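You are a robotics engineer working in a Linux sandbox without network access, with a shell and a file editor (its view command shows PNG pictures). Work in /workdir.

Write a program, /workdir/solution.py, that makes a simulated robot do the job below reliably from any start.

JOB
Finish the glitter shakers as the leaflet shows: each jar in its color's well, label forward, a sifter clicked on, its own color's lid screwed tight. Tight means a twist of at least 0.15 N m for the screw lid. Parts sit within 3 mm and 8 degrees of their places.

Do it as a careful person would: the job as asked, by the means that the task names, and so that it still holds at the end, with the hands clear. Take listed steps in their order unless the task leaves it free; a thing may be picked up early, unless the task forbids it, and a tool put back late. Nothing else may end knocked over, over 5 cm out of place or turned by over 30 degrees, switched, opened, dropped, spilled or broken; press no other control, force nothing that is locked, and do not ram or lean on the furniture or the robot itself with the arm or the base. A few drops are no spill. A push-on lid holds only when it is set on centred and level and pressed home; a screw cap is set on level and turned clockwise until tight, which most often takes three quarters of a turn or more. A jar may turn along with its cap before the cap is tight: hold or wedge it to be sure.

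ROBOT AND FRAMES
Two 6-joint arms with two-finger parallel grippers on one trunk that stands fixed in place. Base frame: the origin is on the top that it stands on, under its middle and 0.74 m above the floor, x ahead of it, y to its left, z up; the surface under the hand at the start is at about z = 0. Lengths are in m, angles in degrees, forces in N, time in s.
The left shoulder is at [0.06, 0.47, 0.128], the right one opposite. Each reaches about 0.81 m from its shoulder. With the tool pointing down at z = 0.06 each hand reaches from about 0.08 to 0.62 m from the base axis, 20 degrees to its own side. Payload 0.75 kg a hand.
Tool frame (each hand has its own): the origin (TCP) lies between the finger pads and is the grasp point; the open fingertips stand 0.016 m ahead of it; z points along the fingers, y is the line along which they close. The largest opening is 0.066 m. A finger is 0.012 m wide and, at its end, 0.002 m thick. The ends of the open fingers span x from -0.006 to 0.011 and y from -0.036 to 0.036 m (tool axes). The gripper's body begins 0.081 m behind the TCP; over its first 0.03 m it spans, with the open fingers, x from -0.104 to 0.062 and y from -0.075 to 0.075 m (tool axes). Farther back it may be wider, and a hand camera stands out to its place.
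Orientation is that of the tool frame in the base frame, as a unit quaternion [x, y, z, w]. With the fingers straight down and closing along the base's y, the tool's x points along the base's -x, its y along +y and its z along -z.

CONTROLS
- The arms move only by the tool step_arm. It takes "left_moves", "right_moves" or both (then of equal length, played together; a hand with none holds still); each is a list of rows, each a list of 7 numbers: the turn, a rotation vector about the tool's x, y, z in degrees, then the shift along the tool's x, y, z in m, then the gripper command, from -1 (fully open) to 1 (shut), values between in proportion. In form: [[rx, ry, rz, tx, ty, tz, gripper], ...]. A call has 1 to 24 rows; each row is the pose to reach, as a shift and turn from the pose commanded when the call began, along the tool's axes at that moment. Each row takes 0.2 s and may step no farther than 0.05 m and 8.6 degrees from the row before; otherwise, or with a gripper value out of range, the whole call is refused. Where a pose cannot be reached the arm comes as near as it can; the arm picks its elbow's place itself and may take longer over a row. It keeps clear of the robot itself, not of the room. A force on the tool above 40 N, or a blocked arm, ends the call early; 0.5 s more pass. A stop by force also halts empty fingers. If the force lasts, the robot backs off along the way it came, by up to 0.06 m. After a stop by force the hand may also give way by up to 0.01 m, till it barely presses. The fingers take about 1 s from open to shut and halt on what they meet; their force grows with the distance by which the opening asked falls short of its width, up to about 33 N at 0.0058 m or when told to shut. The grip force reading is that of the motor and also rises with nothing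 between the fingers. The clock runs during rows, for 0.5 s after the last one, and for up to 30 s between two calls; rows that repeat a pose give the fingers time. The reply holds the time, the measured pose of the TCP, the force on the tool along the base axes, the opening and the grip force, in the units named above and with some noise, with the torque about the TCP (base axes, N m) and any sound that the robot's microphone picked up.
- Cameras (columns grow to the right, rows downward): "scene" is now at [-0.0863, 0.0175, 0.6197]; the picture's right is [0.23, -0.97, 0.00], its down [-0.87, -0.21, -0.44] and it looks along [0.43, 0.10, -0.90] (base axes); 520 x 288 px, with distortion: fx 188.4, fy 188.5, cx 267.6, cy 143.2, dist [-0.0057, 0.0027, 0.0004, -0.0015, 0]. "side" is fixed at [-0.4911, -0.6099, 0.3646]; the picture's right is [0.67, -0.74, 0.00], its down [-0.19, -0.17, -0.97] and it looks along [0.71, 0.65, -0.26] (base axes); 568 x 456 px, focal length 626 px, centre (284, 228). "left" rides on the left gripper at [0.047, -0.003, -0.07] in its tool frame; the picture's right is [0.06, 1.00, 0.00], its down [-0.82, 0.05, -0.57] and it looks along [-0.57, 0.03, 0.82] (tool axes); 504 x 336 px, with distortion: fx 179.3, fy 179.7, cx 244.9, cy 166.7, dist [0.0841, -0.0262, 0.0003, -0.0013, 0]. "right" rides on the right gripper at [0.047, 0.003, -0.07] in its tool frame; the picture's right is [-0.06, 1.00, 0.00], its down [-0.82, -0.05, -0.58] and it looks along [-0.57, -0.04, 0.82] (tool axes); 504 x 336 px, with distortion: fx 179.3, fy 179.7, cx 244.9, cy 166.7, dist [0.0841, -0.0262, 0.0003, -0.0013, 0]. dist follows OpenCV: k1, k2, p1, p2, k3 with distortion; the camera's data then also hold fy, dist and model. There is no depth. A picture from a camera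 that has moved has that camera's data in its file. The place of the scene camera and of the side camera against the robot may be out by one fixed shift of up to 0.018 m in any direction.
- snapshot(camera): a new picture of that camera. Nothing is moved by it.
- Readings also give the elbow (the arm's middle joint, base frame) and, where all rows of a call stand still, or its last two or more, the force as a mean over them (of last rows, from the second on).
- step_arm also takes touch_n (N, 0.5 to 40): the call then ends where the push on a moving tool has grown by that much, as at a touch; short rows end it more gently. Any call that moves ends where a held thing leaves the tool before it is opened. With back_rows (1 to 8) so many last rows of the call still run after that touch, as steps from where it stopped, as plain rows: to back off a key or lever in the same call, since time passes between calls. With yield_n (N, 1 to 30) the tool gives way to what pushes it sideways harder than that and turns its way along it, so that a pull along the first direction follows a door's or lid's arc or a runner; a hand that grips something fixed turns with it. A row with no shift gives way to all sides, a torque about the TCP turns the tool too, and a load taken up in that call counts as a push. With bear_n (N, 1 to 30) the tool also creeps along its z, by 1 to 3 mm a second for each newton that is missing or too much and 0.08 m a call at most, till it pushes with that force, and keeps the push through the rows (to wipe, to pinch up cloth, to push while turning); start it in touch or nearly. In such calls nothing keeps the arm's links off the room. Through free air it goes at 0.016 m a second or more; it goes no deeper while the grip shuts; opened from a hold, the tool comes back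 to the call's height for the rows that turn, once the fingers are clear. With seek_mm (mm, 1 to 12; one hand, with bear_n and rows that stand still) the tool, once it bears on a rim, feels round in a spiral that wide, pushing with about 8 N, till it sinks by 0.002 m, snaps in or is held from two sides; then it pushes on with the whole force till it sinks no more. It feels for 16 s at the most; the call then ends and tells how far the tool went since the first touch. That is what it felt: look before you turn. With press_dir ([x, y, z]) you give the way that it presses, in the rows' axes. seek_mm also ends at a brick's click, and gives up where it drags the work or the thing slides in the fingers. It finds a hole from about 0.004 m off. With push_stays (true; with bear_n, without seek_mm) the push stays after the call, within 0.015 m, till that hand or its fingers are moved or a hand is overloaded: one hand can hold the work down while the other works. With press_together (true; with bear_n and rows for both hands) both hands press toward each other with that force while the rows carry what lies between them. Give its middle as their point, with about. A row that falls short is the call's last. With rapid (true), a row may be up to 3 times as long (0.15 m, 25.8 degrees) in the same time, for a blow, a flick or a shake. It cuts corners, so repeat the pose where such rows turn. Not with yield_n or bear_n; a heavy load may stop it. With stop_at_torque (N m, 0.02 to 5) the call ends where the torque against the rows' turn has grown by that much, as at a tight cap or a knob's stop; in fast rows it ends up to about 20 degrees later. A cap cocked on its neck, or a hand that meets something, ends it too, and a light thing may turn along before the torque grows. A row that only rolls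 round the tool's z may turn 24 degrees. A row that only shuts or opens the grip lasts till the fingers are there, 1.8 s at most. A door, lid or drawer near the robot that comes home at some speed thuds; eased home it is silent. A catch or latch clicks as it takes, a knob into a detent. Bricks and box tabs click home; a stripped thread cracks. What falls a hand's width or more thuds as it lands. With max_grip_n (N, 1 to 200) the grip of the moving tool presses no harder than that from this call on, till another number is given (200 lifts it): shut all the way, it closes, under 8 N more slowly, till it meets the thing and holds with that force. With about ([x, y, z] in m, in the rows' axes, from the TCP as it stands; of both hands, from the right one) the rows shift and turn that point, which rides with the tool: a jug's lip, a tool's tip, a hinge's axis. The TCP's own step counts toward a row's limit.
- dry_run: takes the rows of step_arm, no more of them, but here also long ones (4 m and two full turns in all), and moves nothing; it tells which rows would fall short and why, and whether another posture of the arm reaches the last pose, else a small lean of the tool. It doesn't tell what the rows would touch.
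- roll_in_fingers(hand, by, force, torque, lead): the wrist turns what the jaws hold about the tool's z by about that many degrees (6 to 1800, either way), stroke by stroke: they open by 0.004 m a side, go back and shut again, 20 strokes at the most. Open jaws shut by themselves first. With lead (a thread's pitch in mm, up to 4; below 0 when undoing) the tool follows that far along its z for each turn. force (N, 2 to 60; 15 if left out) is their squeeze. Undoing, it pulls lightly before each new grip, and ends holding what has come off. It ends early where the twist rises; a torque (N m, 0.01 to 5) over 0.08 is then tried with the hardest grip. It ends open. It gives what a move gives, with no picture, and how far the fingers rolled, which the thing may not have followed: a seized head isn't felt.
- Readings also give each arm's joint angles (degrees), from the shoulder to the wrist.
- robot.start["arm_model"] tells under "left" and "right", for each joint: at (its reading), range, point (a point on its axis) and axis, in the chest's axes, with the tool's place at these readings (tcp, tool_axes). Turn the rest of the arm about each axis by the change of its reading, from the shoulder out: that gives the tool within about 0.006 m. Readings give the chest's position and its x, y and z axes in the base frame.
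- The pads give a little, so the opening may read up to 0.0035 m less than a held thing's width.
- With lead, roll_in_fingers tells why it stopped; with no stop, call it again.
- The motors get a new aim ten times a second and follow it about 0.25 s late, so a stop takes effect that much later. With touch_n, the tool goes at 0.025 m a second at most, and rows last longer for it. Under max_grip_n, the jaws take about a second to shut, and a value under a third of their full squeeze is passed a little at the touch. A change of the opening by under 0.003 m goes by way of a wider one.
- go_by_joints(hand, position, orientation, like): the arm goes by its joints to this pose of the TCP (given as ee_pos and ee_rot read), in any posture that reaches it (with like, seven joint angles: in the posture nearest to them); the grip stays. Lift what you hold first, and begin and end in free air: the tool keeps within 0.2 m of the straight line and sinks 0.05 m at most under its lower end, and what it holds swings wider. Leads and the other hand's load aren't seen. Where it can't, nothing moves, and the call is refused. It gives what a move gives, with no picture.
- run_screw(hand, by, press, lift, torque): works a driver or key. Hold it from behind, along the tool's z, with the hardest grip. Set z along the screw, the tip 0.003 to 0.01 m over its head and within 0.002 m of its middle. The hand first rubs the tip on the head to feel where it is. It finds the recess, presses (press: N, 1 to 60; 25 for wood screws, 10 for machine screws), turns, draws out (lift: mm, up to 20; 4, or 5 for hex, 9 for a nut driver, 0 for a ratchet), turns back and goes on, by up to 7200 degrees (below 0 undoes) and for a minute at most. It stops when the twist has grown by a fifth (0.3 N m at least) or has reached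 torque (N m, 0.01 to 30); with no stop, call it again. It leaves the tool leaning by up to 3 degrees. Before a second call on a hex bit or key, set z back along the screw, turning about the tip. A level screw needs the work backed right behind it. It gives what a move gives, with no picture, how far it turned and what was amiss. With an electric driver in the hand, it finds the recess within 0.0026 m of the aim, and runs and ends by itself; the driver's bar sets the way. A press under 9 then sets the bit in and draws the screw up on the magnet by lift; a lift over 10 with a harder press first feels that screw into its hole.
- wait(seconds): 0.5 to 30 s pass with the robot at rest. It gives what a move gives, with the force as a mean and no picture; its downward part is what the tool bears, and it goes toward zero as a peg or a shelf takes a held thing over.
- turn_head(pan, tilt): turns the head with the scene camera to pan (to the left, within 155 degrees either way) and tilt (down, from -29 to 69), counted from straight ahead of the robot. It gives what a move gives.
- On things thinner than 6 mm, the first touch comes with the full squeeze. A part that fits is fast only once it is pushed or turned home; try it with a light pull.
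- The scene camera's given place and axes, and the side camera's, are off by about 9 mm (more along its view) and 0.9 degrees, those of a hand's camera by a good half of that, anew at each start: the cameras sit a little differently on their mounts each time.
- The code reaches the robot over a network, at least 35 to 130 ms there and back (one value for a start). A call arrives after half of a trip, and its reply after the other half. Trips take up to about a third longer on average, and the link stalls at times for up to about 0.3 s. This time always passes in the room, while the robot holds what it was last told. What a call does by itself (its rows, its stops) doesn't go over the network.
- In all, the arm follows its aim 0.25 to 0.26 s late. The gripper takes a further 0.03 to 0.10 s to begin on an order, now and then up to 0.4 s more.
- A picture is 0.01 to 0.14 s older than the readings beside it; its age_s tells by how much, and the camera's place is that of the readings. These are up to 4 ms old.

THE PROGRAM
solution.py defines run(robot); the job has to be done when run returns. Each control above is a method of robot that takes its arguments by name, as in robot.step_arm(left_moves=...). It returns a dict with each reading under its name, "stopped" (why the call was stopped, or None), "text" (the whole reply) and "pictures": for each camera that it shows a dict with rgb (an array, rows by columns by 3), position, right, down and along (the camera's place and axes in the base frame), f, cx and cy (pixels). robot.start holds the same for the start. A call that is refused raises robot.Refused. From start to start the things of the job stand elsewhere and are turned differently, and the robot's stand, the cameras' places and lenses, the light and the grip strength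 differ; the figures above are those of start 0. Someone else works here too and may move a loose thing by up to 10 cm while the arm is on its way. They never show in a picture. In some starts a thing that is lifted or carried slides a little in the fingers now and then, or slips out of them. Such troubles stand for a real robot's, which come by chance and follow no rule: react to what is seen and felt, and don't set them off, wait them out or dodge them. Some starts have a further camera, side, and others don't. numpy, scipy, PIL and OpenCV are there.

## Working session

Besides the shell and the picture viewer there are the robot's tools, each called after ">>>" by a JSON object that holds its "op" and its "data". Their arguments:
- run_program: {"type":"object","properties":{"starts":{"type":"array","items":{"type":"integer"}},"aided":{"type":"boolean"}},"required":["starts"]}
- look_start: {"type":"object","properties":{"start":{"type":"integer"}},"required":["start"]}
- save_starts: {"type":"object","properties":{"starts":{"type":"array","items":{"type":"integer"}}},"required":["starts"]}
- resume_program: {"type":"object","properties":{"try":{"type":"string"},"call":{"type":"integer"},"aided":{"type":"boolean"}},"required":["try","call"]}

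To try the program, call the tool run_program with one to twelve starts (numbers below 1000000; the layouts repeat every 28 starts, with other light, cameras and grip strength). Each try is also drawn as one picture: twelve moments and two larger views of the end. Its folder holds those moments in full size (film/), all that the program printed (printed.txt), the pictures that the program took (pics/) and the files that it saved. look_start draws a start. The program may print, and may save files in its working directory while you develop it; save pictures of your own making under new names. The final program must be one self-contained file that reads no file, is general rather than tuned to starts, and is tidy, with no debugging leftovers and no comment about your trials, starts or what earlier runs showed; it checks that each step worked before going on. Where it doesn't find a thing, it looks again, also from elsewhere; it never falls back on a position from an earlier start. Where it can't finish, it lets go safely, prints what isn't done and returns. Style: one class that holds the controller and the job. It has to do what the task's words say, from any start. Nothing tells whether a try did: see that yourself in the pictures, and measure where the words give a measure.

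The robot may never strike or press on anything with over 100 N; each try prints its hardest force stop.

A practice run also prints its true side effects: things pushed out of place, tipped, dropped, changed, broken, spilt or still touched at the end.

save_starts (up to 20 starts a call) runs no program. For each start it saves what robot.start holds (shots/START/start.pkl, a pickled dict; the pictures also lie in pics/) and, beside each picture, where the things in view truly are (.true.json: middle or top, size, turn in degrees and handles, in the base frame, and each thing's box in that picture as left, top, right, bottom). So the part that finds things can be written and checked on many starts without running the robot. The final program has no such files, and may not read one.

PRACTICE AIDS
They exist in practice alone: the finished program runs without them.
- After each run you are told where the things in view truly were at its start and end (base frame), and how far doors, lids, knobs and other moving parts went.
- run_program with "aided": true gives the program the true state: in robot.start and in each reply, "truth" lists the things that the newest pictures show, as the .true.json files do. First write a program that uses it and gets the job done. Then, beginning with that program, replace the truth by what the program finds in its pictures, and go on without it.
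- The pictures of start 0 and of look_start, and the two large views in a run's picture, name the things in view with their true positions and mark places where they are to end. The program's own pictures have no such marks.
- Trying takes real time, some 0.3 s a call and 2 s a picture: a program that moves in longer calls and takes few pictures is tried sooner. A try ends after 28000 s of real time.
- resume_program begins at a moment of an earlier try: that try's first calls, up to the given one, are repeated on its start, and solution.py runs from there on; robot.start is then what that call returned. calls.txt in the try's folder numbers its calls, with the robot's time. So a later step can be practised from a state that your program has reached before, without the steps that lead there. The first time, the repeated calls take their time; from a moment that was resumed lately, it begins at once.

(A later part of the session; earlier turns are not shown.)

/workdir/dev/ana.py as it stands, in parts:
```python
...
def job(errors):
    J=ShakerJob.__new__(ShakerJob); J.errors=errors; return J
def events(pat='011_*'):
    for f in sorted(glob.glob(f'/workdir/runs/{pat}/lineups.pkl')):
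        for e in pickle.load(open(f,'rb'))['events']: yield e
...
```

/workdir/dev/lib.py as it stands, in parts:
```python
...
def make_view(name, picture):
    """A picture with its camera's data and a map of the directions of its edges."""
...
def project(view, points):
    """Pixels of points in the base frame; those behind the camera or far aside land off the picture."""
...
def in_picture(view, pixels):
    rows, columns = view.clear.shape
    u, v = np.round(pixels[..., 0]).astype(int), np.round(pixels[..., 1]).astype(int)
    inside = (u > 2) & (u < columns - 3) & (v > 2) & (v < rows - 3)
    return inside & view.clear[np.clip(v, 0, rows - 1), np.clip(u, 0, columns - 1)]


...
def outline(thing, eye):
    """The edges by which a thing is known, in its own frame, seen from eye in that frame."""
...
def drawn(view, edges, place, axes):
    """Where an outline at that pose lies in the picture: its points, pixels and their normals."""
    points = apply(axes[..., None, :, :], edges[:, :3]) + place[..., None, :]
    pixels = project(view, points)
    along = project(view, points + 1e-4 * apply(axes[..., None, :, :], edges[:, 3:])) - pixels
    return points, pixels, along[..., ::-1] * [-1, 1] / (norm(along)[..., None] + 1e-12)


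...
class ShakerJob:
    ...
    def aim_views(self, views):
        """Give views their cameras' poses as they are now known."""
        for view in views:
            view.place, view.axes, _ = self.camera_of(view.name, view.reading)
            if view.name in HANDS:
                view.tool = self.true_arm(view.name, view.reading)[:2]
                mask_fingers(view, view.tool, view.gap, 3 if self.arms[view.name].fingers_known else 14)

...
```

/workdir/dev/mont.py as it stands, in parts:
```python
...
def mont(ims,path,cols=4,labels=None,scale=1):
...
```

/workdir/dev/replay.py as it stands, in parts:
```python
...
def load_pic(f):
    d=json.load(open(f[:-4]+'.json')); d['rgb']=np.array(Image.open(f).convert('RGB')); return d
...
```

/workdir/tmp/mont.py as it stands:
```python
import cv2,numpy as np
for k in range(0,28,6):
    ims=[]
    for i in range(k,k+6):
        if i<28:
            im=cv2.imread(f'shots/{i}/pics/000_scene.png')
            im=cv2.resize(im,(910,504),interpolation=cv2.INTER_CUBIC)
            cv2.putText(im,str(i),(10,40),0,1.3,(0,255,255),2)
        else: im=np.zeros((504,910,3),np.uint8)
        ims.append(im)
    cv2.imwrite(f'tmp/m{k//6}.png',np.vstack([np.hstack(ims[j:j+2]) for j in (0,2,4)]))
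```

```bash
cd /workdir && cat dev/trace.py dev/build.py dev/edit.py dev/rec.py dev/plantest.py dev/full.py dev/pics.py
```

```text
def nm(t): return t.kind[:3] + (t.colour or '')[:2] + ('' if not getattr(t, 'tip', 0) else '@%d' % t.tip)
TN = {'jar': 'glitter jar', 'sifter': 'sifter', 'lid': 'screw lid', 'caddy': 'shaker caddy'}
class Traced(ShakerJob):
    def say(s, *a): print('#%d %.0fs' % (len(s.robot.log), s.state['time']), *a, flush=True)
    def true(s, kind, p, flat=False):
        T = [t for t in s.robot.truth or [] if t['name'] == TN[kind]]
        return min(T, key=lambda t: norm((np.array(t['centre']) - p) * [1, 1, 0.3]), default=None)
    def survey(s):
        super().survey(); s.say('survey', [a.fingers_known for a in s.arms.values()], ' '.join('%s(%.0f,%.0f)' % (nm(t), *(t.place[:2] * 1e3)) for t in s.things), 'heaps', len(s.heaps))
    def fit(s, view, thing, reach):
        s.lastfit = super().fit(view, thing, reach); return s.lastfit
    def locate(s, view, thing, reach):
        p = thing.place.copy(); ok = super().locate(view, thing, reach); f = s.lastfit
        s.say('  locate', nm(thing), ok, f and '%.2f' % f.merit, (thing.place - p) * 1e3, 'z %.1f' % (thing.place[2] * 1e3)); return ok
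    def see_load(s, view):
        arm = s.arms[view.name]; h = arm.hold; super().see_load(view); k = arm.hold; s.delta = (k[0] - h[0]) * 1e3
        s.say('  load', 'UNSEEN' if k is h else '', s.delta)
    def line_up(s, hand, index, yaw):
        place, axes = super().line_up(hand, index, yaw); part = s.arms[hand].load; foot, fr = s.load_pose(hand)
        a = s.true(part.kind, foot + UP * HEIGHT[part.kind] / 2)
        under = KINDS[KINDS.index(part.kind) - 1] if part.kind != 'jar' else 'caddy'
        b = s.true(under, s.caddy.place if under == 'caddy' else s.seat_of(under, index) + UP * HEIGHT[under] / 2)
        if a and b:
            c = np.array(b['centre']) + (turn(2, b['yaw'] * DEG) @ well_offset(index) if under == 'caddy' else 0)
            s.say('  TRUE', part.kind, hand, 'off', ((np.array(a['centre']) - c) @ axes)[:2] * 1e3, 'gap %.0f' % ((a['foot_top_z'][0] - b['foot_top_z'][1]) * 1e3), 'tilt', a['tilt'], 'yaw', wrap((a['yaw'] - b['yaw']) * DEG) / DEG if under == 'caddy' else '', 'load', s.delta)
        return place, axes
    def take(s, part, grip):
        s.say('TAKE', nm(part), grip.hand, 'for', s.errand, 'gap %.0f h %.1f pitch %.0f' % (grip.gap * 1e3, grip.height * 1e3, np.arccos(-np.clip(grip.hold[1][2, 2], -1, 1)) / DEG), part.place * 1e3); return super().take(part, grip)
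    def shut_on(s, hand, kind):
        ok = super().shut_on(hand, kind); s.say('  shut', ok, '%.1f' % (s.gap(hand) * 1e3), 'gf %.0f' % s.state[hand + '_grip_force']); return ok
    def lower(s, hand, place, axes, heights):
        r = super().lower(hand, place, axes, heights); s.say('  lower', np.array(heights) * 1e3, 'off', (s.pose(hand)[0] - place) @ axes * [1e3, 1e3, -1e3], 'Fz %.1f' % s.state[hand + '_wrist_force'][2], 'snap' * ('heard' in s.state['text'])); return r
    def roll(s, hand, angle, pace, *a, **k):
        j = s.read_joints(hand)[5]; r = super().roll(hand, angle, pace, *a, **k)
        s.say('  roll %.0f got %.1f' % (angle / DEG, (s.read_joints(hand)[5] - j) / DEG), 'z %.1f' % (s.pose(hand)[0][2] * 1e3), 'T', np.array(r[hand + '_torque']), 'F', np.array(r[hand + '_wrist_force']), 'gap %.1f' % (s.gap(hand) * 1e3), 'STOP' * bool(r['stopped']), [l for l in r['text'].split('\n') if 'heard' in l] or ''); return r
    def screw(s, hand, lid):
        super().screw(hand, lid); s.say('  TIGHT after %.0f' % (lid.turned / DEG), s.true('lid', lid.place), s.true('caddy', lid.place)); s.last = hand, lid
    def stand(s, hand, stood): s.say('STAND', nm(stood), stood.place * 1e3); return super().stand(hand, stood)
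    def deliver(s, hand, index): s.say('DELIVER', index); return super().deliver(hand, index)
    def look_for_label(s, jar):
        s.say('LABEL', nm(jar), jar.label); super().look_for_label(jar); s.say('  label', jar.label)
    def forget(s, part): s.say('  forget', nm(part)); super().forget(part)
    def take_stock(s, views, region):
        super().take_stock(views, region); s.say('  stock', len(views), ' '.join('%s(%.0f,%.0f)' % (nm(t), *(t.place[:2] * 1e3)) for t in s.loose_parts()))
    def recover(s, trouble):
        s.say('TROUBLE', trouble); s.notes.append('#%d %s' % (len(s.robot.log), trouble))
        if len(s.notes) > MOST_TROUBLES: raise SystemError('too many troubles')
        super().recover(trouble)
    def fetch(s, *a):
        pickle.dump({k: v for k, v in vars(s).items() if k not in ('robot', 'state')}, open('state%04d.pkl' % len(s.robot.log), 'wb'))
        return super().fetch(*a)
MOST_TROUBLES = 6
def main(J):
    J.work(); J.finish()
def run(robot):
    import sys
    so = sys.stdout; sys.stdout = open('out.txt', 'w')
    r = Rec(robot); J = Traced(r); J.notes = []
    try: main(J)
    except Exception: traceback.print_exc(file=so, limit=-2); traceback.print_exc(file=sys.stdout)
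    sys.stdout.close(); sys.stdout = so
    print(sum(t.home for t in J.things), 'home;', '; '.join(J.notes)[:400])
    r.save(errors=J.errors)
import sys,glob
src=''.join(open(f).read() for f in sorted(glob.glob('/workdir/parts/p*.py')))
open('/workdir/dev/lib.py','w').write(src)
if len(sys.argv)>1:
    i=src.find('\ndef run(robot)')
    if i>0: src=src[:i]
    src+=open('/workdir/dev/rec.py').read()+''.join(open(f).read() for f in sys.argv[1:])
open('/workdir/solution.py','w').write(src)
compile(src,'solution.py','exec')
def sub(f,a,b,n=1):
    f='/workdir/parts/'+f if f[0]=='p' else '/workdir/'+f
    s=open(f).read(); assert s.count(a)>=1,(f,a); open(f,'w').write(s.replace(a,b) if n==0 else s.replace(a,b,n))
def between(f,a,b,new):
    f='/workdir/parts/'+f if f[0]=='p' else '/workdir/'+f
    s=open(f).read(); i=s.index(a); j=s.index(b,i+1) if b else len(s); open(f,'w').write(s[:i]+new+s[j:])


import pickle, traceback, time
np.set_printoptions(precision=2, suppress=True, linewidth=200)
class Rec:
    def __init__(s, robot):
        s.r = robot; s.start = robot.start; s.Refused = robot.Refused; s.log = []; s.truth = robot.start.get('truth')
    def __getattr__(s, name):
        def f(**k):
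            try: r = getattr(s.r, name)(**k)
            except s.Refused as e:
                s.log.append((name, k, str(e))); print('REFUSED', len(s.log), name, e); raise
            s.log.append((name, k, {a: b for a, b in r.items() if a != 'pictures'}))
            if r.get('truth'): s.truth = r['truth']
            if r.get('stopped'): print('   #%d stopped:' % len(s.log), r['stopped'])
            return r
        return f
    def save(s, **more):
        st = {a: b for a, b in s.start.items() if a != 'pictures'}
        pickle.dump(dict(start=st, log=s.log, **more), open('log.pkl', 'wb'))
"""Plan the whole job on the true layouts, without a robot."""
import sys,time; sys.path.insert(0,'/workdir/dev')
exec(open('/workdir/dev/offsurvey.py').read().split("if __name__")[0])
def truth(lay):
    T={}
    for f in glob.glob(f'/workdir/shots/{lay}/pics/*.true.json'):
        for t in json.load(open(f))['things']: T[(t['name'],tuple(t['centre']))]=t
    return list(T.values())
class Dummy:
    def __init__(s,lay): s.start=pickle.load(open(f'/workdir/shots/{lay}/start.pkl','rb'))
def model(lay):
    J=ShakerJob(Dummy(lay)); n={'jar':0,'lid':0}
    for t in truth(lay):
        k=NAMES.get(t['name'])
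        if not k: continue
        th=J.add_thing(k,[*t['centre'][:2],t['foot_top_z'][0]],t['yaw']*DEG,half=np.array(t['size'][:2])/2)
        if k=='caddy': J.caddy=th
        if k in n: th.colour=COLOURS[(n[k]+lay)%4]; n[k]+=1; th.label[0]=1

    P={h:station(h,*PARKED,.25) for h in HANDS}; J.pose=lambda h:P[h]; G={h:OPEN for h in HANDS}; J.gap=lambda h:G[h]; J.log=[]
    def drive(h,p,a): P[h]=(p[-1],a[-1])
    J.drive=drive
    fw=J.find_way
    def find_way(h,a,b):
        r=fw(h,a,b)
        if r[1]>0: J.log.append('[lack %.0f room %.0f]'%(r[1]*1e3,r[2]*1e3))
        return r
    J.find_way=find_way
    def take(part,g):
        h=g.hand; G[h]=g.gap; p,a=J.grip_pose(g,part); J.travel(h,p+UP*HOVER[part.kind],a); P[h]=(p+UP*.015,a); G[h]=GRIPPED[part.kind]
        room=J.grip_room(h,part,p,a,g.gap); pitch=np.arccos(-a[2,2].clip(-1,1))/DEG
        J.log.append(h[0]+part.kind[0].upper()+('^' if g.height!=GRIP_HEIGHTS[part.kind][0] else '')+('(p%.0f)'%pitch if pitch>1 else '')+('(r%.1f)'%(room*1e3) if room<.003 else ''))
        arm=J.arms[h]; arm.load=part; arm.hold=g.hold; part.label=np.roll(part.label,-round(g.turn/(np.pi/2)))
    def put(h,place,yaw,tip,seat,up):
        arm=J.arms[h]; part=arm.load; p,a=tool_for(arm.hold,place,upright(yaw,tip))
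        J.travel(h,*((p+UP*up,a) if seat is None else J.raised(h,p+a@PEEK[part.kind],a,0))); seat is None or J.travel(h,p+UP*(.045 if part.kind=="jar" else .03),a); arm.load=None; part.seat=seat; part.home=seat is not None; J.set_place(part,place,yaw,tip); G[h]=WIDTH[part.kind]+.009
        P[h]=(p,a)
        if part.kind=='lid' and seat is not None:
            J.read_joints=lambda h:J.joints_for(h,*P[h]); r=np.diff(J.wrist_range(h,part))[0]/DEG
            if r<320: J.log.append('{%.0f}'%r)
        P[h]=J.raised(h,p,a,p[2]+HOVER[part.kind])
    J.take=take; J.stand=lambda h,s:(put(h,s.place,s.yaw,s.tip,None,.025),J.log.append('>'))
    J.insert=lambda h,i,y:put(h,J.seat_of('jar',i),y,0,i,.043); J.click_on=lambda h,i,y:put(h,J.seat_of('sifter',i),y,0,i,0); J.set_on=lambda h,i,y:put(h,J.seat_of('lid',i),y,0,i,0)
    J.screw=lambda *a:None; J.survey=lambda:None; J.search=lambda:J.log.append('SEARCH'); J.recover=lambda t:None
    return J
if __name__=='__main__':
    for lay in map(int,sys.argv[1:]):
        t0=time.process_time(); J=model(lay); J.work(); J.use(None)
        print(lay,len(J.things),'%.0fs'%(time.process_time()-t0),sum(t.home for t in J.things),' '.join(J.log),flush=True)
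"""Replay a whole traced run with its own code; keep the state at each line_up."""
import sys,os,io,copy,contextlib; sys.path.insert(0,'/workdir/dev')
from replay import *
class Seq(Replay):
    def __getattr__(s,name):
        if name.startswith('_'): raise AttributeError(name)
        def f(**k):
            if s.n>=len(s.log): raise SystemError('end')
            nm,kk,r=s.log[s.n]
            if nm!=name: raise SystemError('diverged at %d'%s.n)
            s.n+=1
            if isinstance(r,str): raise Refused(r)
            r=s.reply(s.n-1)
            if r.get('truth'): s.tr=r['truth']
            return r
        return f
    def snapshot(s,**k): return s.__getattr__('snapshot')(**k)
for run in sys.argv[1:]:
    R=Seq(run); G={}; exec(open(R.run+'/solution.py').read(),G); out=[]; steps=[]
    class J2(G['ShakerJob']):
        def see_load(s,view):
            arm=s.arms[view.name]; s.ev=dict(run=run,n=R.n,file=R.files[R.n-1],hand=view.name,kind=arm.load.kind,hold0=arm.hold,errors0=s.errors.copy(),reading=view.reading,gap=view.gap,truth0=R.tr,mount=arm.mount,things0=copy.deepcopy(s.things))
            super().see_load(view); s.ev['hold']=arm.hold
        def keep_sighting(s,view,mark,fit):
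            super().keep_sighting(view,mark,fit); x=s.sightings[-1]; x.info=view.info; x.kind=next((t.kind for t in s.things if t.mark==mark),None)
        def picture(s,name):
            v=super().picture(name); a=s.arms.get(name); v.info=a and dict(n=R.n,way=a.way.copy(),aim=a.aim,load=a.load and a.load.kind,force=s.state[name+'_wrist_force'],torque=s.state[name+'_torque']); return v
        def command(s,hand,/,*a,**k):
            try: return super().command(hand,*a,**k)
            finally:
                A=s.arms[hand]; steps.append(dict(n=R.n,hand=hand,way=A.way.copy(),aim=A.aim,joints=s.read_joints(hand),load=A.load and A.load.kind,hold=A.hold,truth=R.tr))
        def line_up(s,hand,index,yaw):
            r=super().line_up(hand,index,yaw); k=s.arms[hand].load.kind
            under=s.caddy if k=='jar' else s.seated('jar' if k=='sifter' else 'sifter',index)
            out.append(dict(s.ev,index=index,errors=s.errors.copy(),under=copy.deepcopy(under),caddy=copy.deepcopy(s.caddy),truth=R.tr,joints=s.read_joints(hand),n1=R.n,goal=r,retry=G['RETRIES'][(s.placings[k,index]-1)%6],load=s.load_pose(hand)))
            return r
    J=J2(R)
    with contextlib.redirect_stdout(io.StringIO()):
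        try: J.work(); msg='ok'
        except SystemError as e: msg=str(e)
    print(run,msg,R.n,len(R.log),len(out),flush=True)
    pickle.dump(dict(events=out,steps=steps,errors=J.errors,sightings=J.sightings,marks=J.marks),open(R.run+'/lineups.pkl','wb'))
import sys,pickle,glob
sys.path.insert(0,'/workdir/dev')
from mont import *
from PIL import Image
def picmap(run):
    L=pickle.load(open(f'/workdir/runs/{run}/log.pkl','rb'))['log']
    fs=[f for f in sorted(glob.glob(f'/workdir/runs/{run}/pics/*.png'),key=lambda f:int(f.split('/')[-1].split('_')[0])) if '/000_' not in f]
    return dict(zip([n for n,l in enumerate(L,1) if l[0]=='snapshot'],fs))
if __name__=='__main__':
    ims=[];lab=[]
    for a in sys.argv[1:]:
        if '_' in a: run=a; M=picmap(run); continue
        n=max([k for k in M if k<=int(a)] or [min(M)]); ims.append(np.array(Image.open(M[n]).convert('RGB'))); lab.append('%s #%d'%(run,n))
    mont(ims,'/workdir/tmp/a.png',3,labels=lab)
```

```bash
cd /workdir && cat dev/ana.py dev/replay.py dev/mont.py dev/tl.py dev/exp6.py; export OMP_NUM_THREADS=1; python3 dev/ana.py 2>&1 | tail -30
```

```text
import sys,glob; sys.path.insert(0,'/workdir/dev')
exec(open('/workdir/dev/lib.py').read())
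from replay import *
np.set_printoptions(precision=1, suppress=True, linewidth=220,sign=' ',floatmode='fixed')
TN = {'jar': 'glitter jar', 'sifter': 'sifter', 'lid': 'screw lid', 'caddy': 'shaker caddy'}
def true(T,kind,p):
    t=min([t for t in T if t['name']==TN[kind]],key=lambda t:norm((np.array(t['centre'])-p)*[1,1,.3]),default=None)
    return t
def job(errors):
    J=ShakerJob.__new__(ShakerJob); J.errors=errors; return J
def events(pat='011_*'):
    for f in sorted(glob.glob(f'/workdir/runs/{pat}/lineups.pkl')):
        for e in pickle.load(open(f,'rb'))['events']: yield e
if __name__=='__main__':
  rows=[]
  for e in events():
    k=e['kind']; J=job(e['errors']); p0,a0=J.true_arm(e['hand'],e['reading'])[:2]; p1,a1=J.true_arm(e['hand'],e['joints'])[:2]
    mid=e['hold'][0]+e['hold'][1][:,2]*HEIGHT[k]/2; m0,m1=p0+a0@mid,p1+a1@mid
    u=e['under']; um=u.place+UP*(CADDY[2] if k=='jar' else HEIGHT[u.kind])/2
    t0,t1,tu=true(e['truth0'],k,m0),true(e['truth'],k,m1),true(e['truth'],u.kind,um)
    if not(t0 and t1 and tu): continue
    uc=np.array(tu['centre'])
    if k=='jar': uc=uc+turn(2,tu['yaw']*DEG)@well_offset(e['index']); um=um+axes_of(u)@well_offset(e['index'])
    F=downward(yaw_of(a1)); f=lambda v:v@F*[1e3,1e3,-1e3]
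    A,B0,B1=f(uc-um),f(t0['centre']-m0),f(t1['centre']-m1); ctl=f(m1-um)-e['retry']*1e3
    rows.append((e['run'],e['hand'],k,A,B0,B1,ctl))
    print(e['run'][9:],e['n'],e['hand'][0],k[:3],'yaw%5.0f'%(yaw_of(a1)/DEG),'target',A,'vision',B0-A,'motion',B1-B0,'ctl',ctl[:2],'tot',(B1-A)[:2],'load',(e['hold'][0]-e['hold0'][0])*1e3)
  for k in KINDS:
    r=[x for x in rows if x[2]==k]; A,B0,B1,C=(np.array([x[i] for x in r]) for i in (3,4,5,6))
    for nm,v in (('vision',B0-A),('motion',B1-B0),('ctl',C),('tot',B1-A)): print(k,nm,'mean',v.mean(0),'sd',v.std(0))
"""Offline robot that replays a run's log; pictures come from its folder."""
import pickle,glob,json,sys
import numpy as np
from PIL import Image
def load_pic(f):
    d=json.load(open(f[:-4]+'.json')); d['rgb']=np.array(Image.open(f).convert('RGB')); return d
class Refused(Exception): pass
class Replay:
    Refused=Refused
    def __init__(s,run):
        run=glob.glob(f'/workdir/runs/{run}')[0]; s.run=run
        s.L=pickle.load(open(f'{run}/log.pkl','rb')); s.log=s.L['log']; s.n=0
        fs=[f for f in sorted(glob.glob(f'{run}/pics/*.png'),key=lambda f:int(f.split('/')[-1].split('_')[0])) if '/000_' not in f]
        s.files=dict(zip([n for n,l in enumerate(s.log) if l[0]=='snapshot'],fs))
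        s.start=dict(s.L['start']); s.start['pictures']={h:load_pic(f'{run}/pics/000_{h}.png') for h in('left','right','scene')}
    def reply(s,n):
        name,k,r=s.log[n]; r=dict(r)
        if name=='snapshot': r['pictures']={k['camera']:load_pic(s.files[n])}
        return r
    def snapshot(s,camera): return s.reply(s.n)
    def views(s,J,upto=10**9,first=0):
        out=[]
        for n,(name,k,r) in enumerate(s.log[:upto]):
            if isinstance(r,str): continue
            if 'left_ee_pos' in r: J.state=r
            if name=='snapshot' and n>=first: s.n=n; v=J.picture(k['camera']); v.n=n+1; out.append(v)
        return out
    def truth(s):
        T={}
        lay=int(s.run.split('start')[-1])%28
        srcs=[json.load(open(f)) for f in glob.glob(f'/workdir/shots/{lay}/pics/*.true.json')]
        srcs=[j['things'] if isinstance(j,dict) else j for j in srcs]+[r.get('truth') or [] for _,_,r in s.log[:58] if not isinstance(r,str)]
        for j in srcs:
            for t in j:
                if 'size' in t and not any(k[0]==t['name'] and np.linalg.norm(np.array(k[1])-t['centre'])<.01 for k in T): T[(t['name'],tuple(t['centre']))]=t
        return list(T.values())
import cv2,numpy as np
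def mont(ims,path,cols=4,labels=None,scale=1):
    ims=[cv2.resize(i,None,fx=scale,fy=scale,interpolation=cv2.INTER_CUBIC) if scale!=1 else i.copy() for i in ims]
    h=max(i.shape[0] for i in ims); w=max(i.shape[1] for i in ims)
    rows=(len(ims)+cols-1)//cols; out=np.zeros((rows*h,cols*w,3),np.uint8)
    for k,i in enumerate(ims):
        if i.ndim==2: i=np.dstack([i]*3)
        i=np.ascontiguousarray(i)
        if labels is not None: cv2.putText(i,str(labels[k]),(4,16),0,0.5,(255,255,0),1)
        out[k//cols*h:k//cols*h+i.shape[0],k%cols*w:k%cols*w+i.shape[1]]=i
    cv2.imwrite(path,out[:,:,::-1])
"""Timeline of true moves of a named thing in an aided run."""
import sys,pickle,numpy as np
L=pickle.load(open(f'/workdir/runs/{sys.argv[1]}/log.pkl','rb'))['log']; last=None; out=[]
for n,(name,k,r) in enumerate(L,1):
    if isinstance(r,str): continue
    for t in r.get('truth') or []:
        if t['name']==(sys.argv[2] if len(sys.argv)>2 else 'shaker caddy'):
            s=(round(t['centre'][0]*1e3),round(t['centre'][1]*1e3),round(t['yaw']))
            if s!=last: out.append('#%d%s'%(n,s)); last=s
print(' '.join(out).replace(', ',','))

def run(robot):
    """Map the robot's own collision model with dry runs."""
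    import re, pickle
    J = ShakerJob(robot); out = []
    for hand in HANDS: J.glide(hand, *station(hand, *PARKED, 0.25))
    hand = 'right'
    def probe(place, axes):
        here, frame = J.read_pose(hand)
        P, A = route((here, frame), (place * [1, 1, 0] + UP * 0.2, axes), SHOULDER[hand], 0.3)
        k = np.unique(np.linspace(len(P) // 6, len(P) - 1, 6).astype(int)); P, A = np.vstack([P[k], place]), np.vstack([A[k], axes[None]])
        rows = np.c_[rotation_vector(frame.T @ A) / DEG, (P - here) @ frame, -np.ones(len(P))]
        try: t = robot.dry_run(right_moves=rows.tolist())['text']
        except robot.Refused as e: t = 'REF ' + str(e)
        out.append((place, axes, len(P), t))
    J.glide(hand, *station(hand, 30, 0.25, 0, 0.25))
    for inward in (20, 70):
        for r in (0.11, 0.13, 0.15, 0.17, 0.19, 0.21):
            for wrist in range(-150, 151, 30):
                for pitch in ((0, 18, -18) if inward == 20 else (0,)):
                    p, a = station(hand, inward, r, wrist, 0.016); probe(p, a @ turn(1, -pitch * DEG))
    for x, y in product((-0.04, 0, 0.04, 0.08, 0.12, 0.16), (-0.16, -0.12, -0.08, -0.04, 0, 0.04)):
        if np.hypot(x, y) > 0.07:
            for wrist in (-135, -90, -45, 0, 45, 90, 135):
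                p = np.array([x, y, 0.016]); probe(p, downward(bearing(p - SHOULDER[hand]) + wrist * DEG))
    pickle.dump(out, open('dry.pkl', 'wb')); print(len(out), out[0][3], out[200][3])
93 613 l lid yaw  -60 target [ 0.2 -0.2 -0.1] vision [ 0.5 -0.3  0.1] motion [-0.5 -1.2 -1.2] ctl [-0.3  0.1] tot [-0.1 -1.5] load [ 1.3  0.6 -2.0]
93 703 l lid yaw  -75 target [-0.5 -0.4  0.0] vision [ 0.7 -0.4 -0.8] motion [ 0.0 -1.3 -0.5] ctl [ 0.7  0.1] tot [ 0.8 -1.7] load [ 1.1  0.6 -1.6]
93 740 l lid yaw  -75 target [ 0.4 -0.4 -0.2] vision [ 0.2  0.0 -0.2] motion [-0.9 -2.1 -0.4] ctl [ 0.3 -0.1] tot [-0.7 -2.1] load [ 1.5  0.5 -1.6]
93 778 l lid yaw  -75 target [-0.1 -0.5 -0.1] vision [ 0.7 -0.3 -0.6] motion [-0.4 -1.3  0.1] ctl [ 0.1  0.1] tot [ 0.3 -1.5] load [ 1.3  0.6 -1.5]
98 76 l jar yaw  -91 target [ 6.3  0.3 -0.1] vision [ 0.3 -0.6 -0.8] motion [-0.8 -0.0  0.4] ctl [-0.5  0.0] tot [-0.5 -0.6] load [ 1.6 -0.6 -1.0]
98 104 l jar yaw   88 target [-6.2 -1.3 -0.0] vision [ 1.2 -0.6 -0.2] motion [ 0.6  1.5  0.1] ctl [ 0.2 -0.6] tot [ 1.8  0.9] load [ 0.0  0.0  0.0]
98 148 l jar yaw   88 target [-6.0 -1.4 -0.0] vision [ 1.1  0.7 -1.0] motion [ 0.0  1.0 -0.1] ctl [-0.1 -0.4] tot [ 1.1  1.8] load [-0.0 -0.7 -1.1]
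98 198 l jar yaw  -91 target [ 6.0 -0.9 -0.0] vision [-1.0 -1.6 -0.6] motion [-1.5  1.6  0.6] ctl [ 0.5  0.2] tot [-2.5 -0.0] load [ 0.0  0.0  0.0]
98 276 r jar yaw   88 target [-6.6 -2.0 -0.0] vision [-1.0 -0.4 -0.8] motion [ 0.7 -0.5  0.9] ctl [ 0.3 -0.0] tot [-0.3 -0.9] load [ 0.0 -0.2  0.7]
98 301 l jar yaw  -92 target [ 5.8 -0.8 -0.1] vision [ 0.9 -1.4  0.9] motion [-1.8  0.5 -1.1] ctl [-0.1  0.1] tot [-0.9 -0.9] load [ 0.0  0.0  0.0]
98 322 l sif yaw  -60 target [ 4.6  2.5  0.1] vision [ 0.5  0.5 -0.4] motion [-1.8  0.0  0.7] ctl [-0.1 -0.2] tot [-1.2  0.5] load [ 0.7 -1.2  0.1]
98 348 l sif yaw  -60 target [ 5.0  1.8 -0.1] vision [ 0.4  0.1  1.7] motion [-1.1 -0.2  0.3] ctl [-0.1 -0.4] tot [-0.7 -0.1] load [ 0.9 -0.9  1.7]
98 372 r sif yaw   60 target [-6.6  1.7  0.2] vision [ 1.4 -0.3  2.3] motion [ 0.3 -0.4  0.1] ctl [ 0.0 -0.3] tot [ 1.7 -0.7] load [-1.7 -0.5  1.6]
98 423 r sif yaw   76 target [-5.7  0.4  0.6] vision [ 0.5  0.2  1.1] motion [ 0.7  0.2  0.1] ctl [ 0.1  0.3] tot [ 1.1  0.4] load [-0.7 -0.6  0.8]
98 447 r lid yaw   75 target [-5.7  1.0  0.5] vision [-0.2 -0.3 -0.3] motion [ 0.5  0.6  1.4] ctl [-0.3 -0.3] tot [ 0.3  0.3] load [ 0.0 -0.5  0.0]
98 532 r lid yaw   60 target [-4.7  1.8  0.3] vision [-1.5  0.3 -0.3] motion [ 1.3 -1.0  0.7] ctl [-0.3 -0.2] tot [-0.2 -0.6] load [-2.1 -0.7  2.6]
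98 609 l lid yaw  -60 target [ 5.1  1.9  0.4] vision [ 0.8 -0.7  1.1] motion [-0.7  0.4 -0.9] ctl [-0.2  0.3] tot [ 0.2 -0.3] load [ 0.7 -0.2  0.7]
98 683 r lid yaw  -30 target [ 2.9  5.0  0.5] vision [-0.2  0.7 -0.5] motion [-0.4  0.5  0.2] ctl [ 0.3  0.1] tot [-0.6  1.2] load [ 0.9 -0.6  0.2]
jar vision mean [ 0.3  0.2 -0.2] sd [ 0.8  0.9  0.6]
jar motion mean [ 0.1 -0.4 -0.0] sd [ 1.2  1.4  0.5]
jar ctl mean [ 0.1 -0.1 68.5] sd [ 0.6  0.6  1.3]
jar tot mean [ 0.4 -0.2 -0.3] sd [ 1.3  1.2  0.6]
sifter vision mean [ 0.3  0.1  0.6] sd [ 0.7  0.7  0.7]
sifter motion mean [ 0.0 -0.4 -0.0] sd [ 1.2  1.0  0.5]
sifter ctl mean [-0.0  0.0 54.5] sd [ 0.4  0.3  1.5]
sifter tot mean [ 0.4 -0.2  0.5] sd [ 1.3  1.3  0.7]
lid vision mean [ 0.1  0.0 -0.5] sd [ 0.5  0.5  0.5]
lid motion mean [-0.1 -0.5 -0.1] sd [ 0.9  1.1  0.8]
lid ctl mean [-0.1  0.0 21.5] sd [ 0.4  0.4  1.1]
lid tot mean [ 0.0 -0.5 -0.5] sd [ 0.9  1.0  0.7]
```

```bash
cd /workdir && grep -h "TROUBLE" runs/011_*/out.txt | sed 's/^#[0-9]* [0-9]*s //' | sort | uniq -c | sort -rn; for r in runs/011_*; do echo $r $(grep -c TROUBLE $r/out.txt) $(tail -1 $r/out.txt | cut -c1-80); done
```

```text
      7 TROUBLE something is in the way of the jar
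      5 TROUBLE the green lid didn't go onto its jar
      4 TROUBLE the sifter didn't click onto the green jar
      4 TROUBLE the purple lid didn't go onto its jar
      4 TROUBLE something is in the way of the sifter
      3 TROUBLE the white lid didn't go onto its jar
      3 TROUBLE the sifter slipped out of the fingers
      3     if len(s.notes) > MOST_TROUBLES: raise SystemError('too many troubles')
      2 TROUBLE the sifter didn't click onto the purple jar
      2 TROUBLE the sifter didn't click onto the pink jar
      2 TROUBLE the pink jar didn't go into its well
      2 TROUBLE the lid isn't where it was
      1 TROUBLE the white jar didn't go into its well
      1 TROUBLE the jar slipped out of the fingers
      1 TROUBLE the jar isn't where it was
      1 TROUBLE the green jar didn't go into its well
      1 TROUBLE the fingers met something on their way down to the sifter
      1 TROUBLE the fingers met something on their way down to the lid
      1 TROUBLE the fingers didn't get a good hold of the jar
runs/011_start100 0 All four shakers are finished.
runs/011_start102 0 All four shakers are finished.
runs/011_start103 0 All four shakers are finished.
runs/011_start104 5 Not in place: the pink jar's sifter, the white jar's sifter, the pink jar's lid,
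runs/011_start109 6 All four shakers are finished.
runs/011_start110 8 SystemError: too many troubles
runs/011_start111 8 SystemError: too many troubles
runs/011_start86 8 SystemError: too many troubles
runs/011_start87 2 All four shakers are finished.
runs/011_start88 1 All four shakers are finished.
runs/011_start93 5 All four shakers are finished.
runs/011_start98 5 All four shakers are finished.
```

```bash
cd /workdir && grep -E "TRUE|TROUBLE" runs/011_start86/out.txt | cut -c1-150; echo; grep -E "TRUE|TROUBLE" runs/011_start111/out.txt | cut -c1-150; echo; sed -n 1,60p runs/011_start100/out.txt | cut -c1-150
```

```text
#85 144s   TRUE jar left off [4.98 0.22] gap 6 tilt 1 yaw 0.0 load [-2.35  0.13  5.4 ]
#86 145s TROUBLE the pink jar didn't go into its well
#117 182s TROUBLE the jar slipped out of the fingers
#167 247s   TRUE jar left off [ 1.39 -0.97] gap 6 tilt 0 yaw -2.0000000000000027 load [-0.92  0.09 -0.62]
#213 318s   TRUE jar right off [ 2.01 -0.58] gap 4 tilt 1 yaw -4.999999999999995 load [-1.38  0.29 -1.59]
#260 392s   TRUE jar right off [ 1.02 -0.1 ] gap 8 tilt 0 yaw -2.0000000000000027 load [-2.12  0.16  0.22]
#291 434s   TRUE jar left off [1.96 1.16] gap 2 tilt 1 yaw 0.0 load [0.1  0.1  0.36]
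#318 465s   TRUE sifter left off [4.24 1.41] gap 6 tilt 0 yaw  load [-1.39 -0.09  0.81]
#323 469s TROUBLE the sifter didn't click onto the pink jar
#362 515s   TRUE sifter left off [2.83 1.41] gap 7 tilt 0 yaw  load [-0.95 -0.01  5.74]
#367 520s TROUBLE the sifter didn't click onto the pink jar
#378 539s TROUBLE the sifter slipped out of the fingers
#411 586s   TRUE sifter left off [ 1. -0.] gap -2 tilt 1 yaw  load [-0.18 -0.09 -0.96]
#440 625s   TRUE sifter right off [-0.87  0.5 ] gap 7 tilt 0 yaw  load [ 0.6   0.51 -0.28]
#462 651s   TRUE sifter right off [ 1.41 -1.41] gap 8 tilt 0 yaw  load [-0.69  0.59  0.34]
#467 656s TROUBLE the sifter didn't click onto the purple jar
#506 704s   TRUE sifter right off [ 2.12 -2.12] gap 7 tilt 1 yaw  load [-0.01  0.66  0.66]
#511 708s TROUBLE the sifter didn't click onto the purple jar
    if len(s.notes) > MOST_TROUBLES: raise SystemError('too many troubles')

#81 143s   TRUE jar left off [-0.63 -0.01] gap 4 tilt 0 yaw 4.999999999999995 load [-0.28  0.51 -0.72]
#109 173s   TRUE jar left off [0.98 0.4 ] gap 6 tilt 0 yaw 0.0 load [ 0.8   0.76 -0.2 ]
#137 196s TROUBLE the fingers didn't get a good hold of the jar
#191 277s   TRUE jar right off [-0.96 -1.14] gap 9 tilt 0 yaw 0.9999999999999887 load [0.21 0.45 0.03]
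#236 325s   TRUE jar left off [2.99 0.97] gap 4 tilt 1 yaw -6.000000000000008 load [0. 0. 0.]
#262 352s   TRUE sifter left off [-0.  0.] gap 9 tilt 1 yaw  load [-1.95  0.86  1.11]
#289 385s   TRUE sifter right off [-1.73  1.  ] gap 7 tilt 0 yaw  load [1.58 0.68 0.03]
#313 408s   TRUE sifter right off [-0.13 -2.23] gap 8 tilt 0 yaw  load [2.24 0.68 0.48]
#318 412s TROUBLE the sifter didn't click onto the green jar
#353 452s   TRUE sifter right off [ 0.73 -2.73] gap 7 tilt 0 yaw  load [1.1  0.79 0.31]
#358 456s TROUBLE the sifter didn't click onto the green jar
#417 538s   TRUE sifter left off [2.12 0.71] gap 7 tilt 0 yaw  load [-2.01  0.9   0.21]
#446 574s   TRUE sifter right off [ 1.23 -1.87] gap 8 tilt 1 yaw  load [-0.2   0.54  0.56]
#451 578s TROUBLE the sifter didn't click onto the green jar
#487 619s   TRUE sifter right off [-1.5 -2.6] gap 7 tilt 1 yaw  load [0.67 0.56 1.24]
#492 623s TROUBLE the sifter didn't click onto the green jar
#541 675s   TRUE sifter right off [-0.  0.] gap 7 tilt 0 yaw  load [0.81 0.71 0.39]
#570 708s   TRUE lid right off [-0.13 -2.23] gap 5 tilt 1 yaw  load [ 0.26  0.71 -0.45]
#571 709s TROUBLE the green lid didn't go onto its jar
#609 752s   TRUE lid right off [-1.   -1.73] gap 6 tilt 0 yaw  load [ 1.02  0.34 -0.4 ]
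#610 753s TROUBLE the green lid didn't go onto its jar
    if len(s.notes) > MOST_TROUBLES: raise SystemError('too many troubles')

#57 98s survey [True, True] cad(286,99) tra(318,-187) tra(346,376) lea(575,96) jargr(189,192) jarwh(405,430) jarpi(368,503) jarpu(107,150) sif(310,-13
#57 98s TAKE jarwh left for 1 gap 58 h 54.0 pitch 0 [405.13 430.25   4.3 ]
#61 116s   locate jarwh True 0.69 [0.06 0.16 0.22] z 4.5
#64 119s   lower [21.  1.] off [-0.19 -0.54  1.24] Fz 0.8 
#67 122s   shut True 40.3 gf 26
#68 123s DELIVER 1
#70 126s   load UNSEEN [0. 0. 0.]
#70 126s   locate cad True 0.97 [ 0.05  0.09 -0.02] z 0.0
#72 128s   TRUE jar left off [1.01 0.99] gap 6 tilt 0 yaw 0.0 load [0. 0. 0.]
#75 131s   lower [ -7. -20. -30.] off [ -0.28   0.28 -28.5 ] Fz 6.7 
#78 134s TAKE jargr left for 2 gap 58 h 54.0 pitch 0 [189.13 191.94   0.25]
#81 139s   locate jargr True 0.73 [ 1.24  0.07 -0.18] z 0.1
#84 142s   lower [21.  1.] off [ 0.57 -0.34  1.39] Fz 1.3 
#91 149s   shut True 40.6 gf 27
#92 150s DELIVER 2
#94 153s   load UNSEEN [0. 0. 0.]
#94 153s   locate cad True 0.94 [-0.31  0.13 -0.07] z -0.0
#100 159s   TRUE jar left off [1.01 0.99] gap 7 tilt 0 yaw -2.9999999999999916 load [0. 0. 0.]
#103 162s   lower [ -7. -20. -30.] off [ -1.23  -0.79 -28.34] Fz 8.5 
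#106 165s TAKE jarpi left for 0 gap 58 h 54.0 pitch 0 [367.88 502.81  -0.09]
#109 171s   locate jarpi True 0.77 [-0.2  0.   0.5] z 0.4
#112 174s   lower [21.  1.] off [ 0.48 -0.06  1.48] Fz 1.2 
#116 178s   shut True 40.3 gf 27
#117 179s DELIVER 0
#119 183s   load  [-0.22  0.7  -0.37]
#119 183s   locate cad True 0.96 [ 0.51 -0.16  0.07] z 0.1
#121 186s   TRUE jar left off [1.01 0.99] gap 5 tilt 1 yaw 0.0 load [-0.22  0.7  -0.37]
#124 189s   lower [ -7. -20. -30.] off [ -0.94  -0.49 -27.37] Fz 8.5 
#127 192s TAKE jarpu left for 3 gap 58 h 54.0 pitch 0 [107.   149.47  -0.62]
#130 196s   locate jarpu True 0.75 [0.74 0.1  0.  ] z -0.6
#133 200s   lower [21.  1.] off [-0.77 -0.03  1.57] Fz 1.6 
#138 205s   shut True 40.3 gf 26
#139 206s DELIVER 3
#142 212s   load  [-0.28  0.66 -0.55]
#142 212s   locate cad True 0.95 [-0.31 -0.18 -0.1 ] z -0.0
#145 216s   TRUE jar left off [-0.03 -2.  ] gap 6 tilt 0 yaw 0.0 load [-0.28  0.66 -0.55]
#148 218s   lower [ -7. -20. -30.] off [ -0.09   0.1  -27.69] Fz 9.9 
#151 222s TAKE sif right for 3 gap 54 h 2.5 pitch 0 [ 309.99 -130.25    3.83]
#157 240s   locate sif True 0.99 [-0.5  -0.06  0.06] z 3.9
#157 240s   locate tra True 0.99 [0.21 0.07 0.07] z 0.0
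#160 243s   lower [12.25  1.  ] off [0.07 0.08 0.96] Fz 0.1 
#162 245s   shut True 35.0 gf 27
#163 246s DELIVER 3
#165 249s   load  [ 0.24  0.51 -0.33]
#165 249s   locate jarpu True 0.72 [1.24 1.29 0.37] z 10.3
#171 254s   TRUE sifter right off [-1.22 -0.71] gap 8 tilt 0 yaw  load [ 0.24  0.51 -0.33]
#172 255s   lower [-3.] off [ 0.14  0.23 -3.2 ] Fz 1.6 
#173 256s   lower [-6.] off [ 0.37  0.3  -6.4 ] Fz 1.8 
#174 257s   lower [-9.] off [ 0.45  0.5  -8.61] Fz 3.2 snap
#175 258s   lower [-12.] off [ 0.12  0.48 -8.7 ] Fz 13.4 
#178 261s TAKE sif right for 0 gap 54 h 2.5 pitch 0 [ 162.06 -341.7    -0.48]
#181 266s   locate sif True 0.83 [0.5  0.21 0.64] z 0.2
#185 270s   lower [12.25  1.  ] off [ 0.41 -0.11  0.78] Fz 2.3 
#189 274s   shut True 35.0 gf 27
#190 274s DELIVER 0
#190 274s STAND sif [120.  30.   0.]
#192 279s   load  [0.19 0.2  0.62]
#194 281s   lower [10. -2.] off [-0.44  0.73 -1.45] Fz 8.9 
#197 284s TAKE sif left for 2 gap 54 h 2.5 pitch 0 [120.  30.   0.]
#203 305s   locate sif True 0.83 [ 0.43  0.81 -0.98] z -1.0
```

```bash
cd /workdir && cat dev/held.py; export OMP_NUM_THREADS=1; cat > dev/t6.py <<'EOF'
exec(open('/workdir/dev/ana.py').read().split("if __name__")[0])
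from mont import mont
E=[e for e in events() if e['kind']=='jar']
print(len(E))
ims=[];lab=[]
for e in E[::5][:12]:
    ims.append(np.array(Image.open(e['file']).convert('RGB'))[40:336,100:400]); lab.append('%s %d'%(e['run'][9:],e['n']))
mont(ims,'/workdir/tmp/a.png',4,lab,1.3)
EOF
python3 dev/t6.py
```

```text
"""Views of run 010 at see_load/locate moments with the model state of the checkpoint before."""
import sys,re; sys.path.insert(0,'/workdir/dev')
exec(open('/workdir/dev/lib.py').read())
from replay import *
from mont import mont
np.set_printoptions(precision=2, suppress=True, linewidth=200)
def moment(R,n,after=False):
    fs=sorted(glob.glob(R.run+'/state*.pkl')); f=[f for f in fs if int(f[-8:-4])<n][-1] if not after else ([f for f in fs if int(f[-8:-4])>=n] or fs[-1:])[0]
    J=ShakerJob(R); vars(J).update(pickle.load(open(f,'rb')))
    for name,k,r in R.log[:n]:
        if not isinstance(r,str) and 'left_ee_pos' in r: J.state=r
    R.n=n-1; return J,J.picture(R.log[n-1][1]['camera'])
def truth_at(R,n): return R.log[n-1][2].get('truth') or []
def crop(v,pts,centre,half=60,scale=4,cols=((255,0,0),(0,255,0),(255,255,0))):
    c=np.round(project(v,centre)).astype(int); M=np.array([[scale,0,(half-c[0])*scale],[0,scale,(half-c[1])*scale]],float)
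    im=cv2.warpAffine(v.smooth,M,(2*half*scale,)*2,flags=cv2.INTER_CUBIC); im=np.clip(im*230/np.percentile(im,92),0,255).astype(np.uint8)
    for P,col in zip(pts,cols):
        for p in project(v,P)@M[:,:2].T+M[:,2]: cv2.circle(im,tuple(p.round().astype(int).tolist()),1,col,-1)
    return im
def events(R,pat):
    kind=None; out=[]
    for l in open(R.run+'/out.txt'):
        m=re.search(r'TAKE (\w{3})\w* (\w+) for \w+ gap \d+ h ([\d.]+)',l)
        if m: kind={'jar':'jar','sif':'sifter','lid':'lid'}[m[1]]; h=float(m[3])/1000
        if re.search(pat,l) and kind: out.append((int(l[1:].split()[0]),kind,h,l))
    return out
50
```

View /workdir/tmp/a.png

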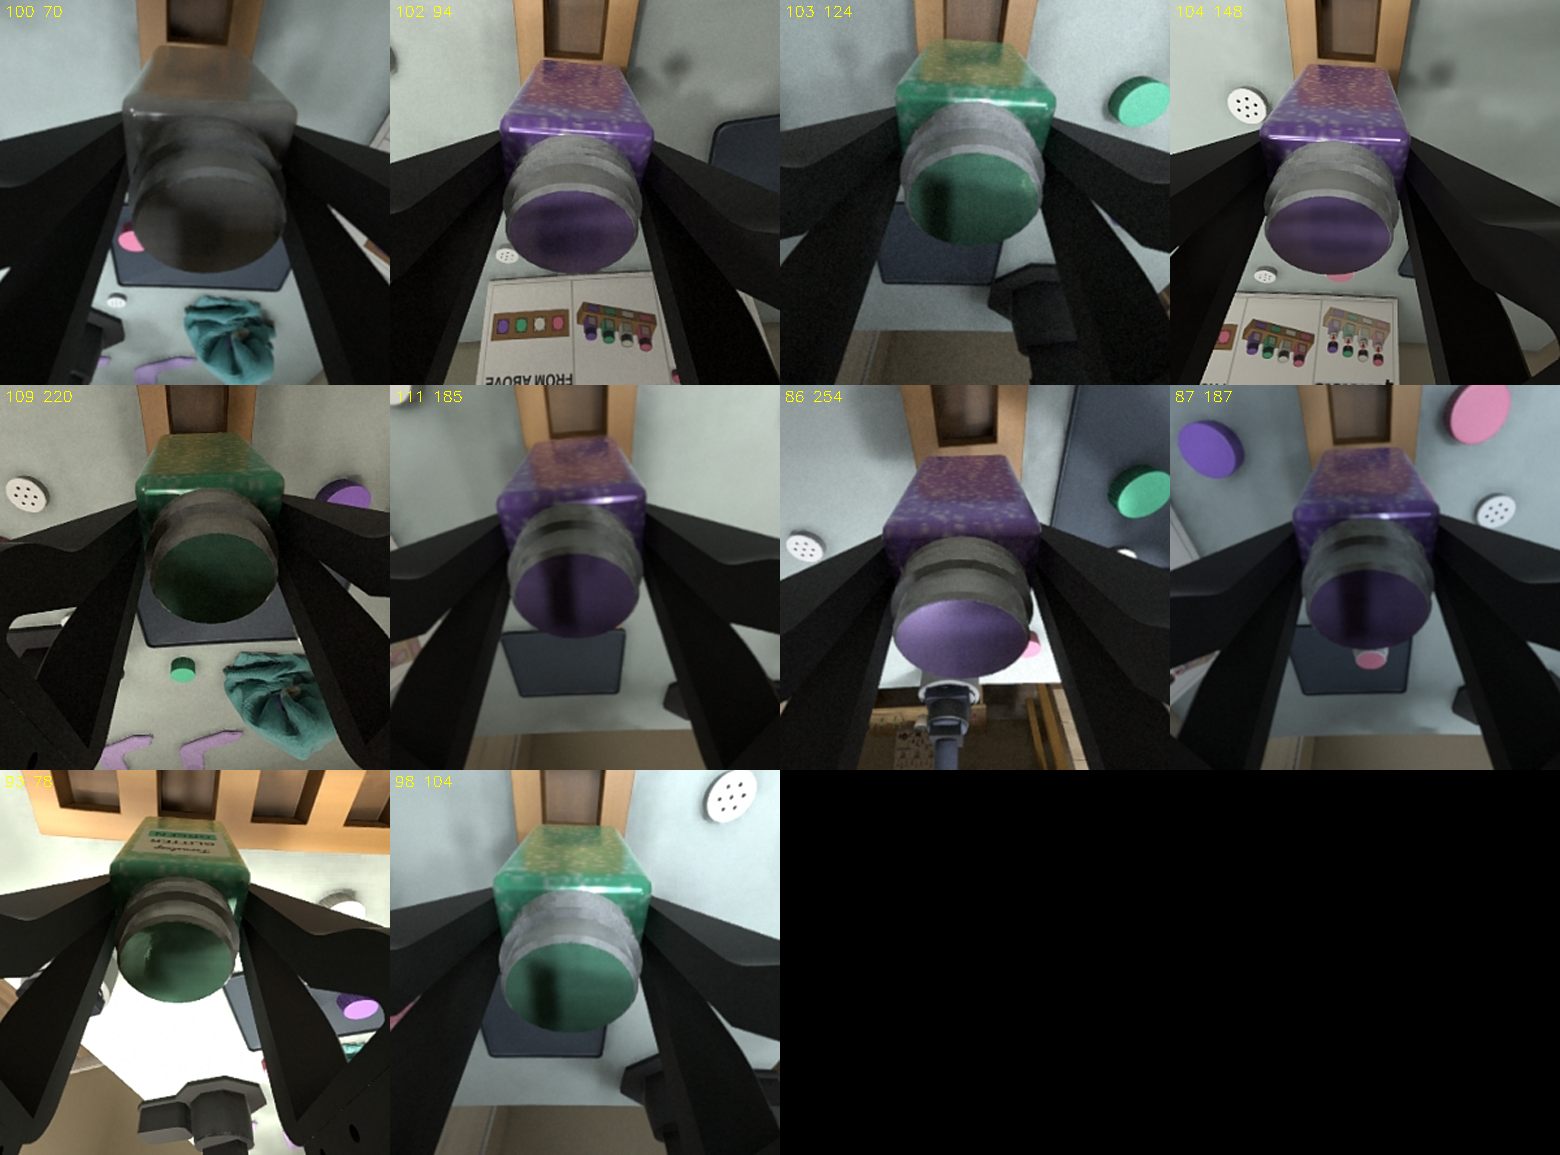

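```bash
cd /workdir && export OMP_NUM_THREADS=1; cat > dev/t6.py <<'EOF'
exec(open('/workdir/dev/ana.py').read().split("if __name__")[0])
from mont import mont
def local_view(e):
    J=job(e['errors0']); J.arms={e['hand']:Record(mount=e['mount'],fingers_known=True)}
    v=make_view(e['hand'],load_pic(e['file'])); v.reading=e['reading']; v.gap=e['gap']; J.aim_views([v])
    place,axes=v.tool
    return v,Record(**{**vars(v),"place":(v.place-place)@axes,"axes":axes.T@v.axes})
def over(v,pts,box=(140,40,360,290),s=2):
    im=v.smooth[box[1]:box[3],box[0]:box[2]]; im=np.clip(255*(im/np.percentile(im,98))**.7,0,255).astype(np.uint8); im=cv2.resize(im,None,fx=s,fy=s,interpolation=cv2.INTER_CUBIC)
    for P,col in zip(pts,((255,0,0),(0,255,0),(255,255,0))):
        for p in (project(v,P)-box[:2]+.5)*s-.5: cv2.circle(im,tuple(p.round().astype(int).tolist()),1,col,-1)
    return im
if __name__=='__main__':
    E=[e for e in events() if e['kind']=='jar']
    ims=[];lab=[]
    for e in E[::4][:12]:
        v,L=local_view(e); foot,frame=e['hold']; ed=outline(Record(kind='jar',tip=1),(L.place-foot)@frame)
        P,px,_=drawn(L,ed,foot,frame)
        ims.append(over(L,[P[in_picture(L,px)]])); lab.append('%s %d %s'%(e['run'][9:],e['n'],'UNSEEN'*(e['hold'][0] is e['hold0'][0])))
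    mont(ims,'/workdir/tmp/a.png',4,lab)
EOF
python3 dev/t6.py
```

```text
(no output)
```

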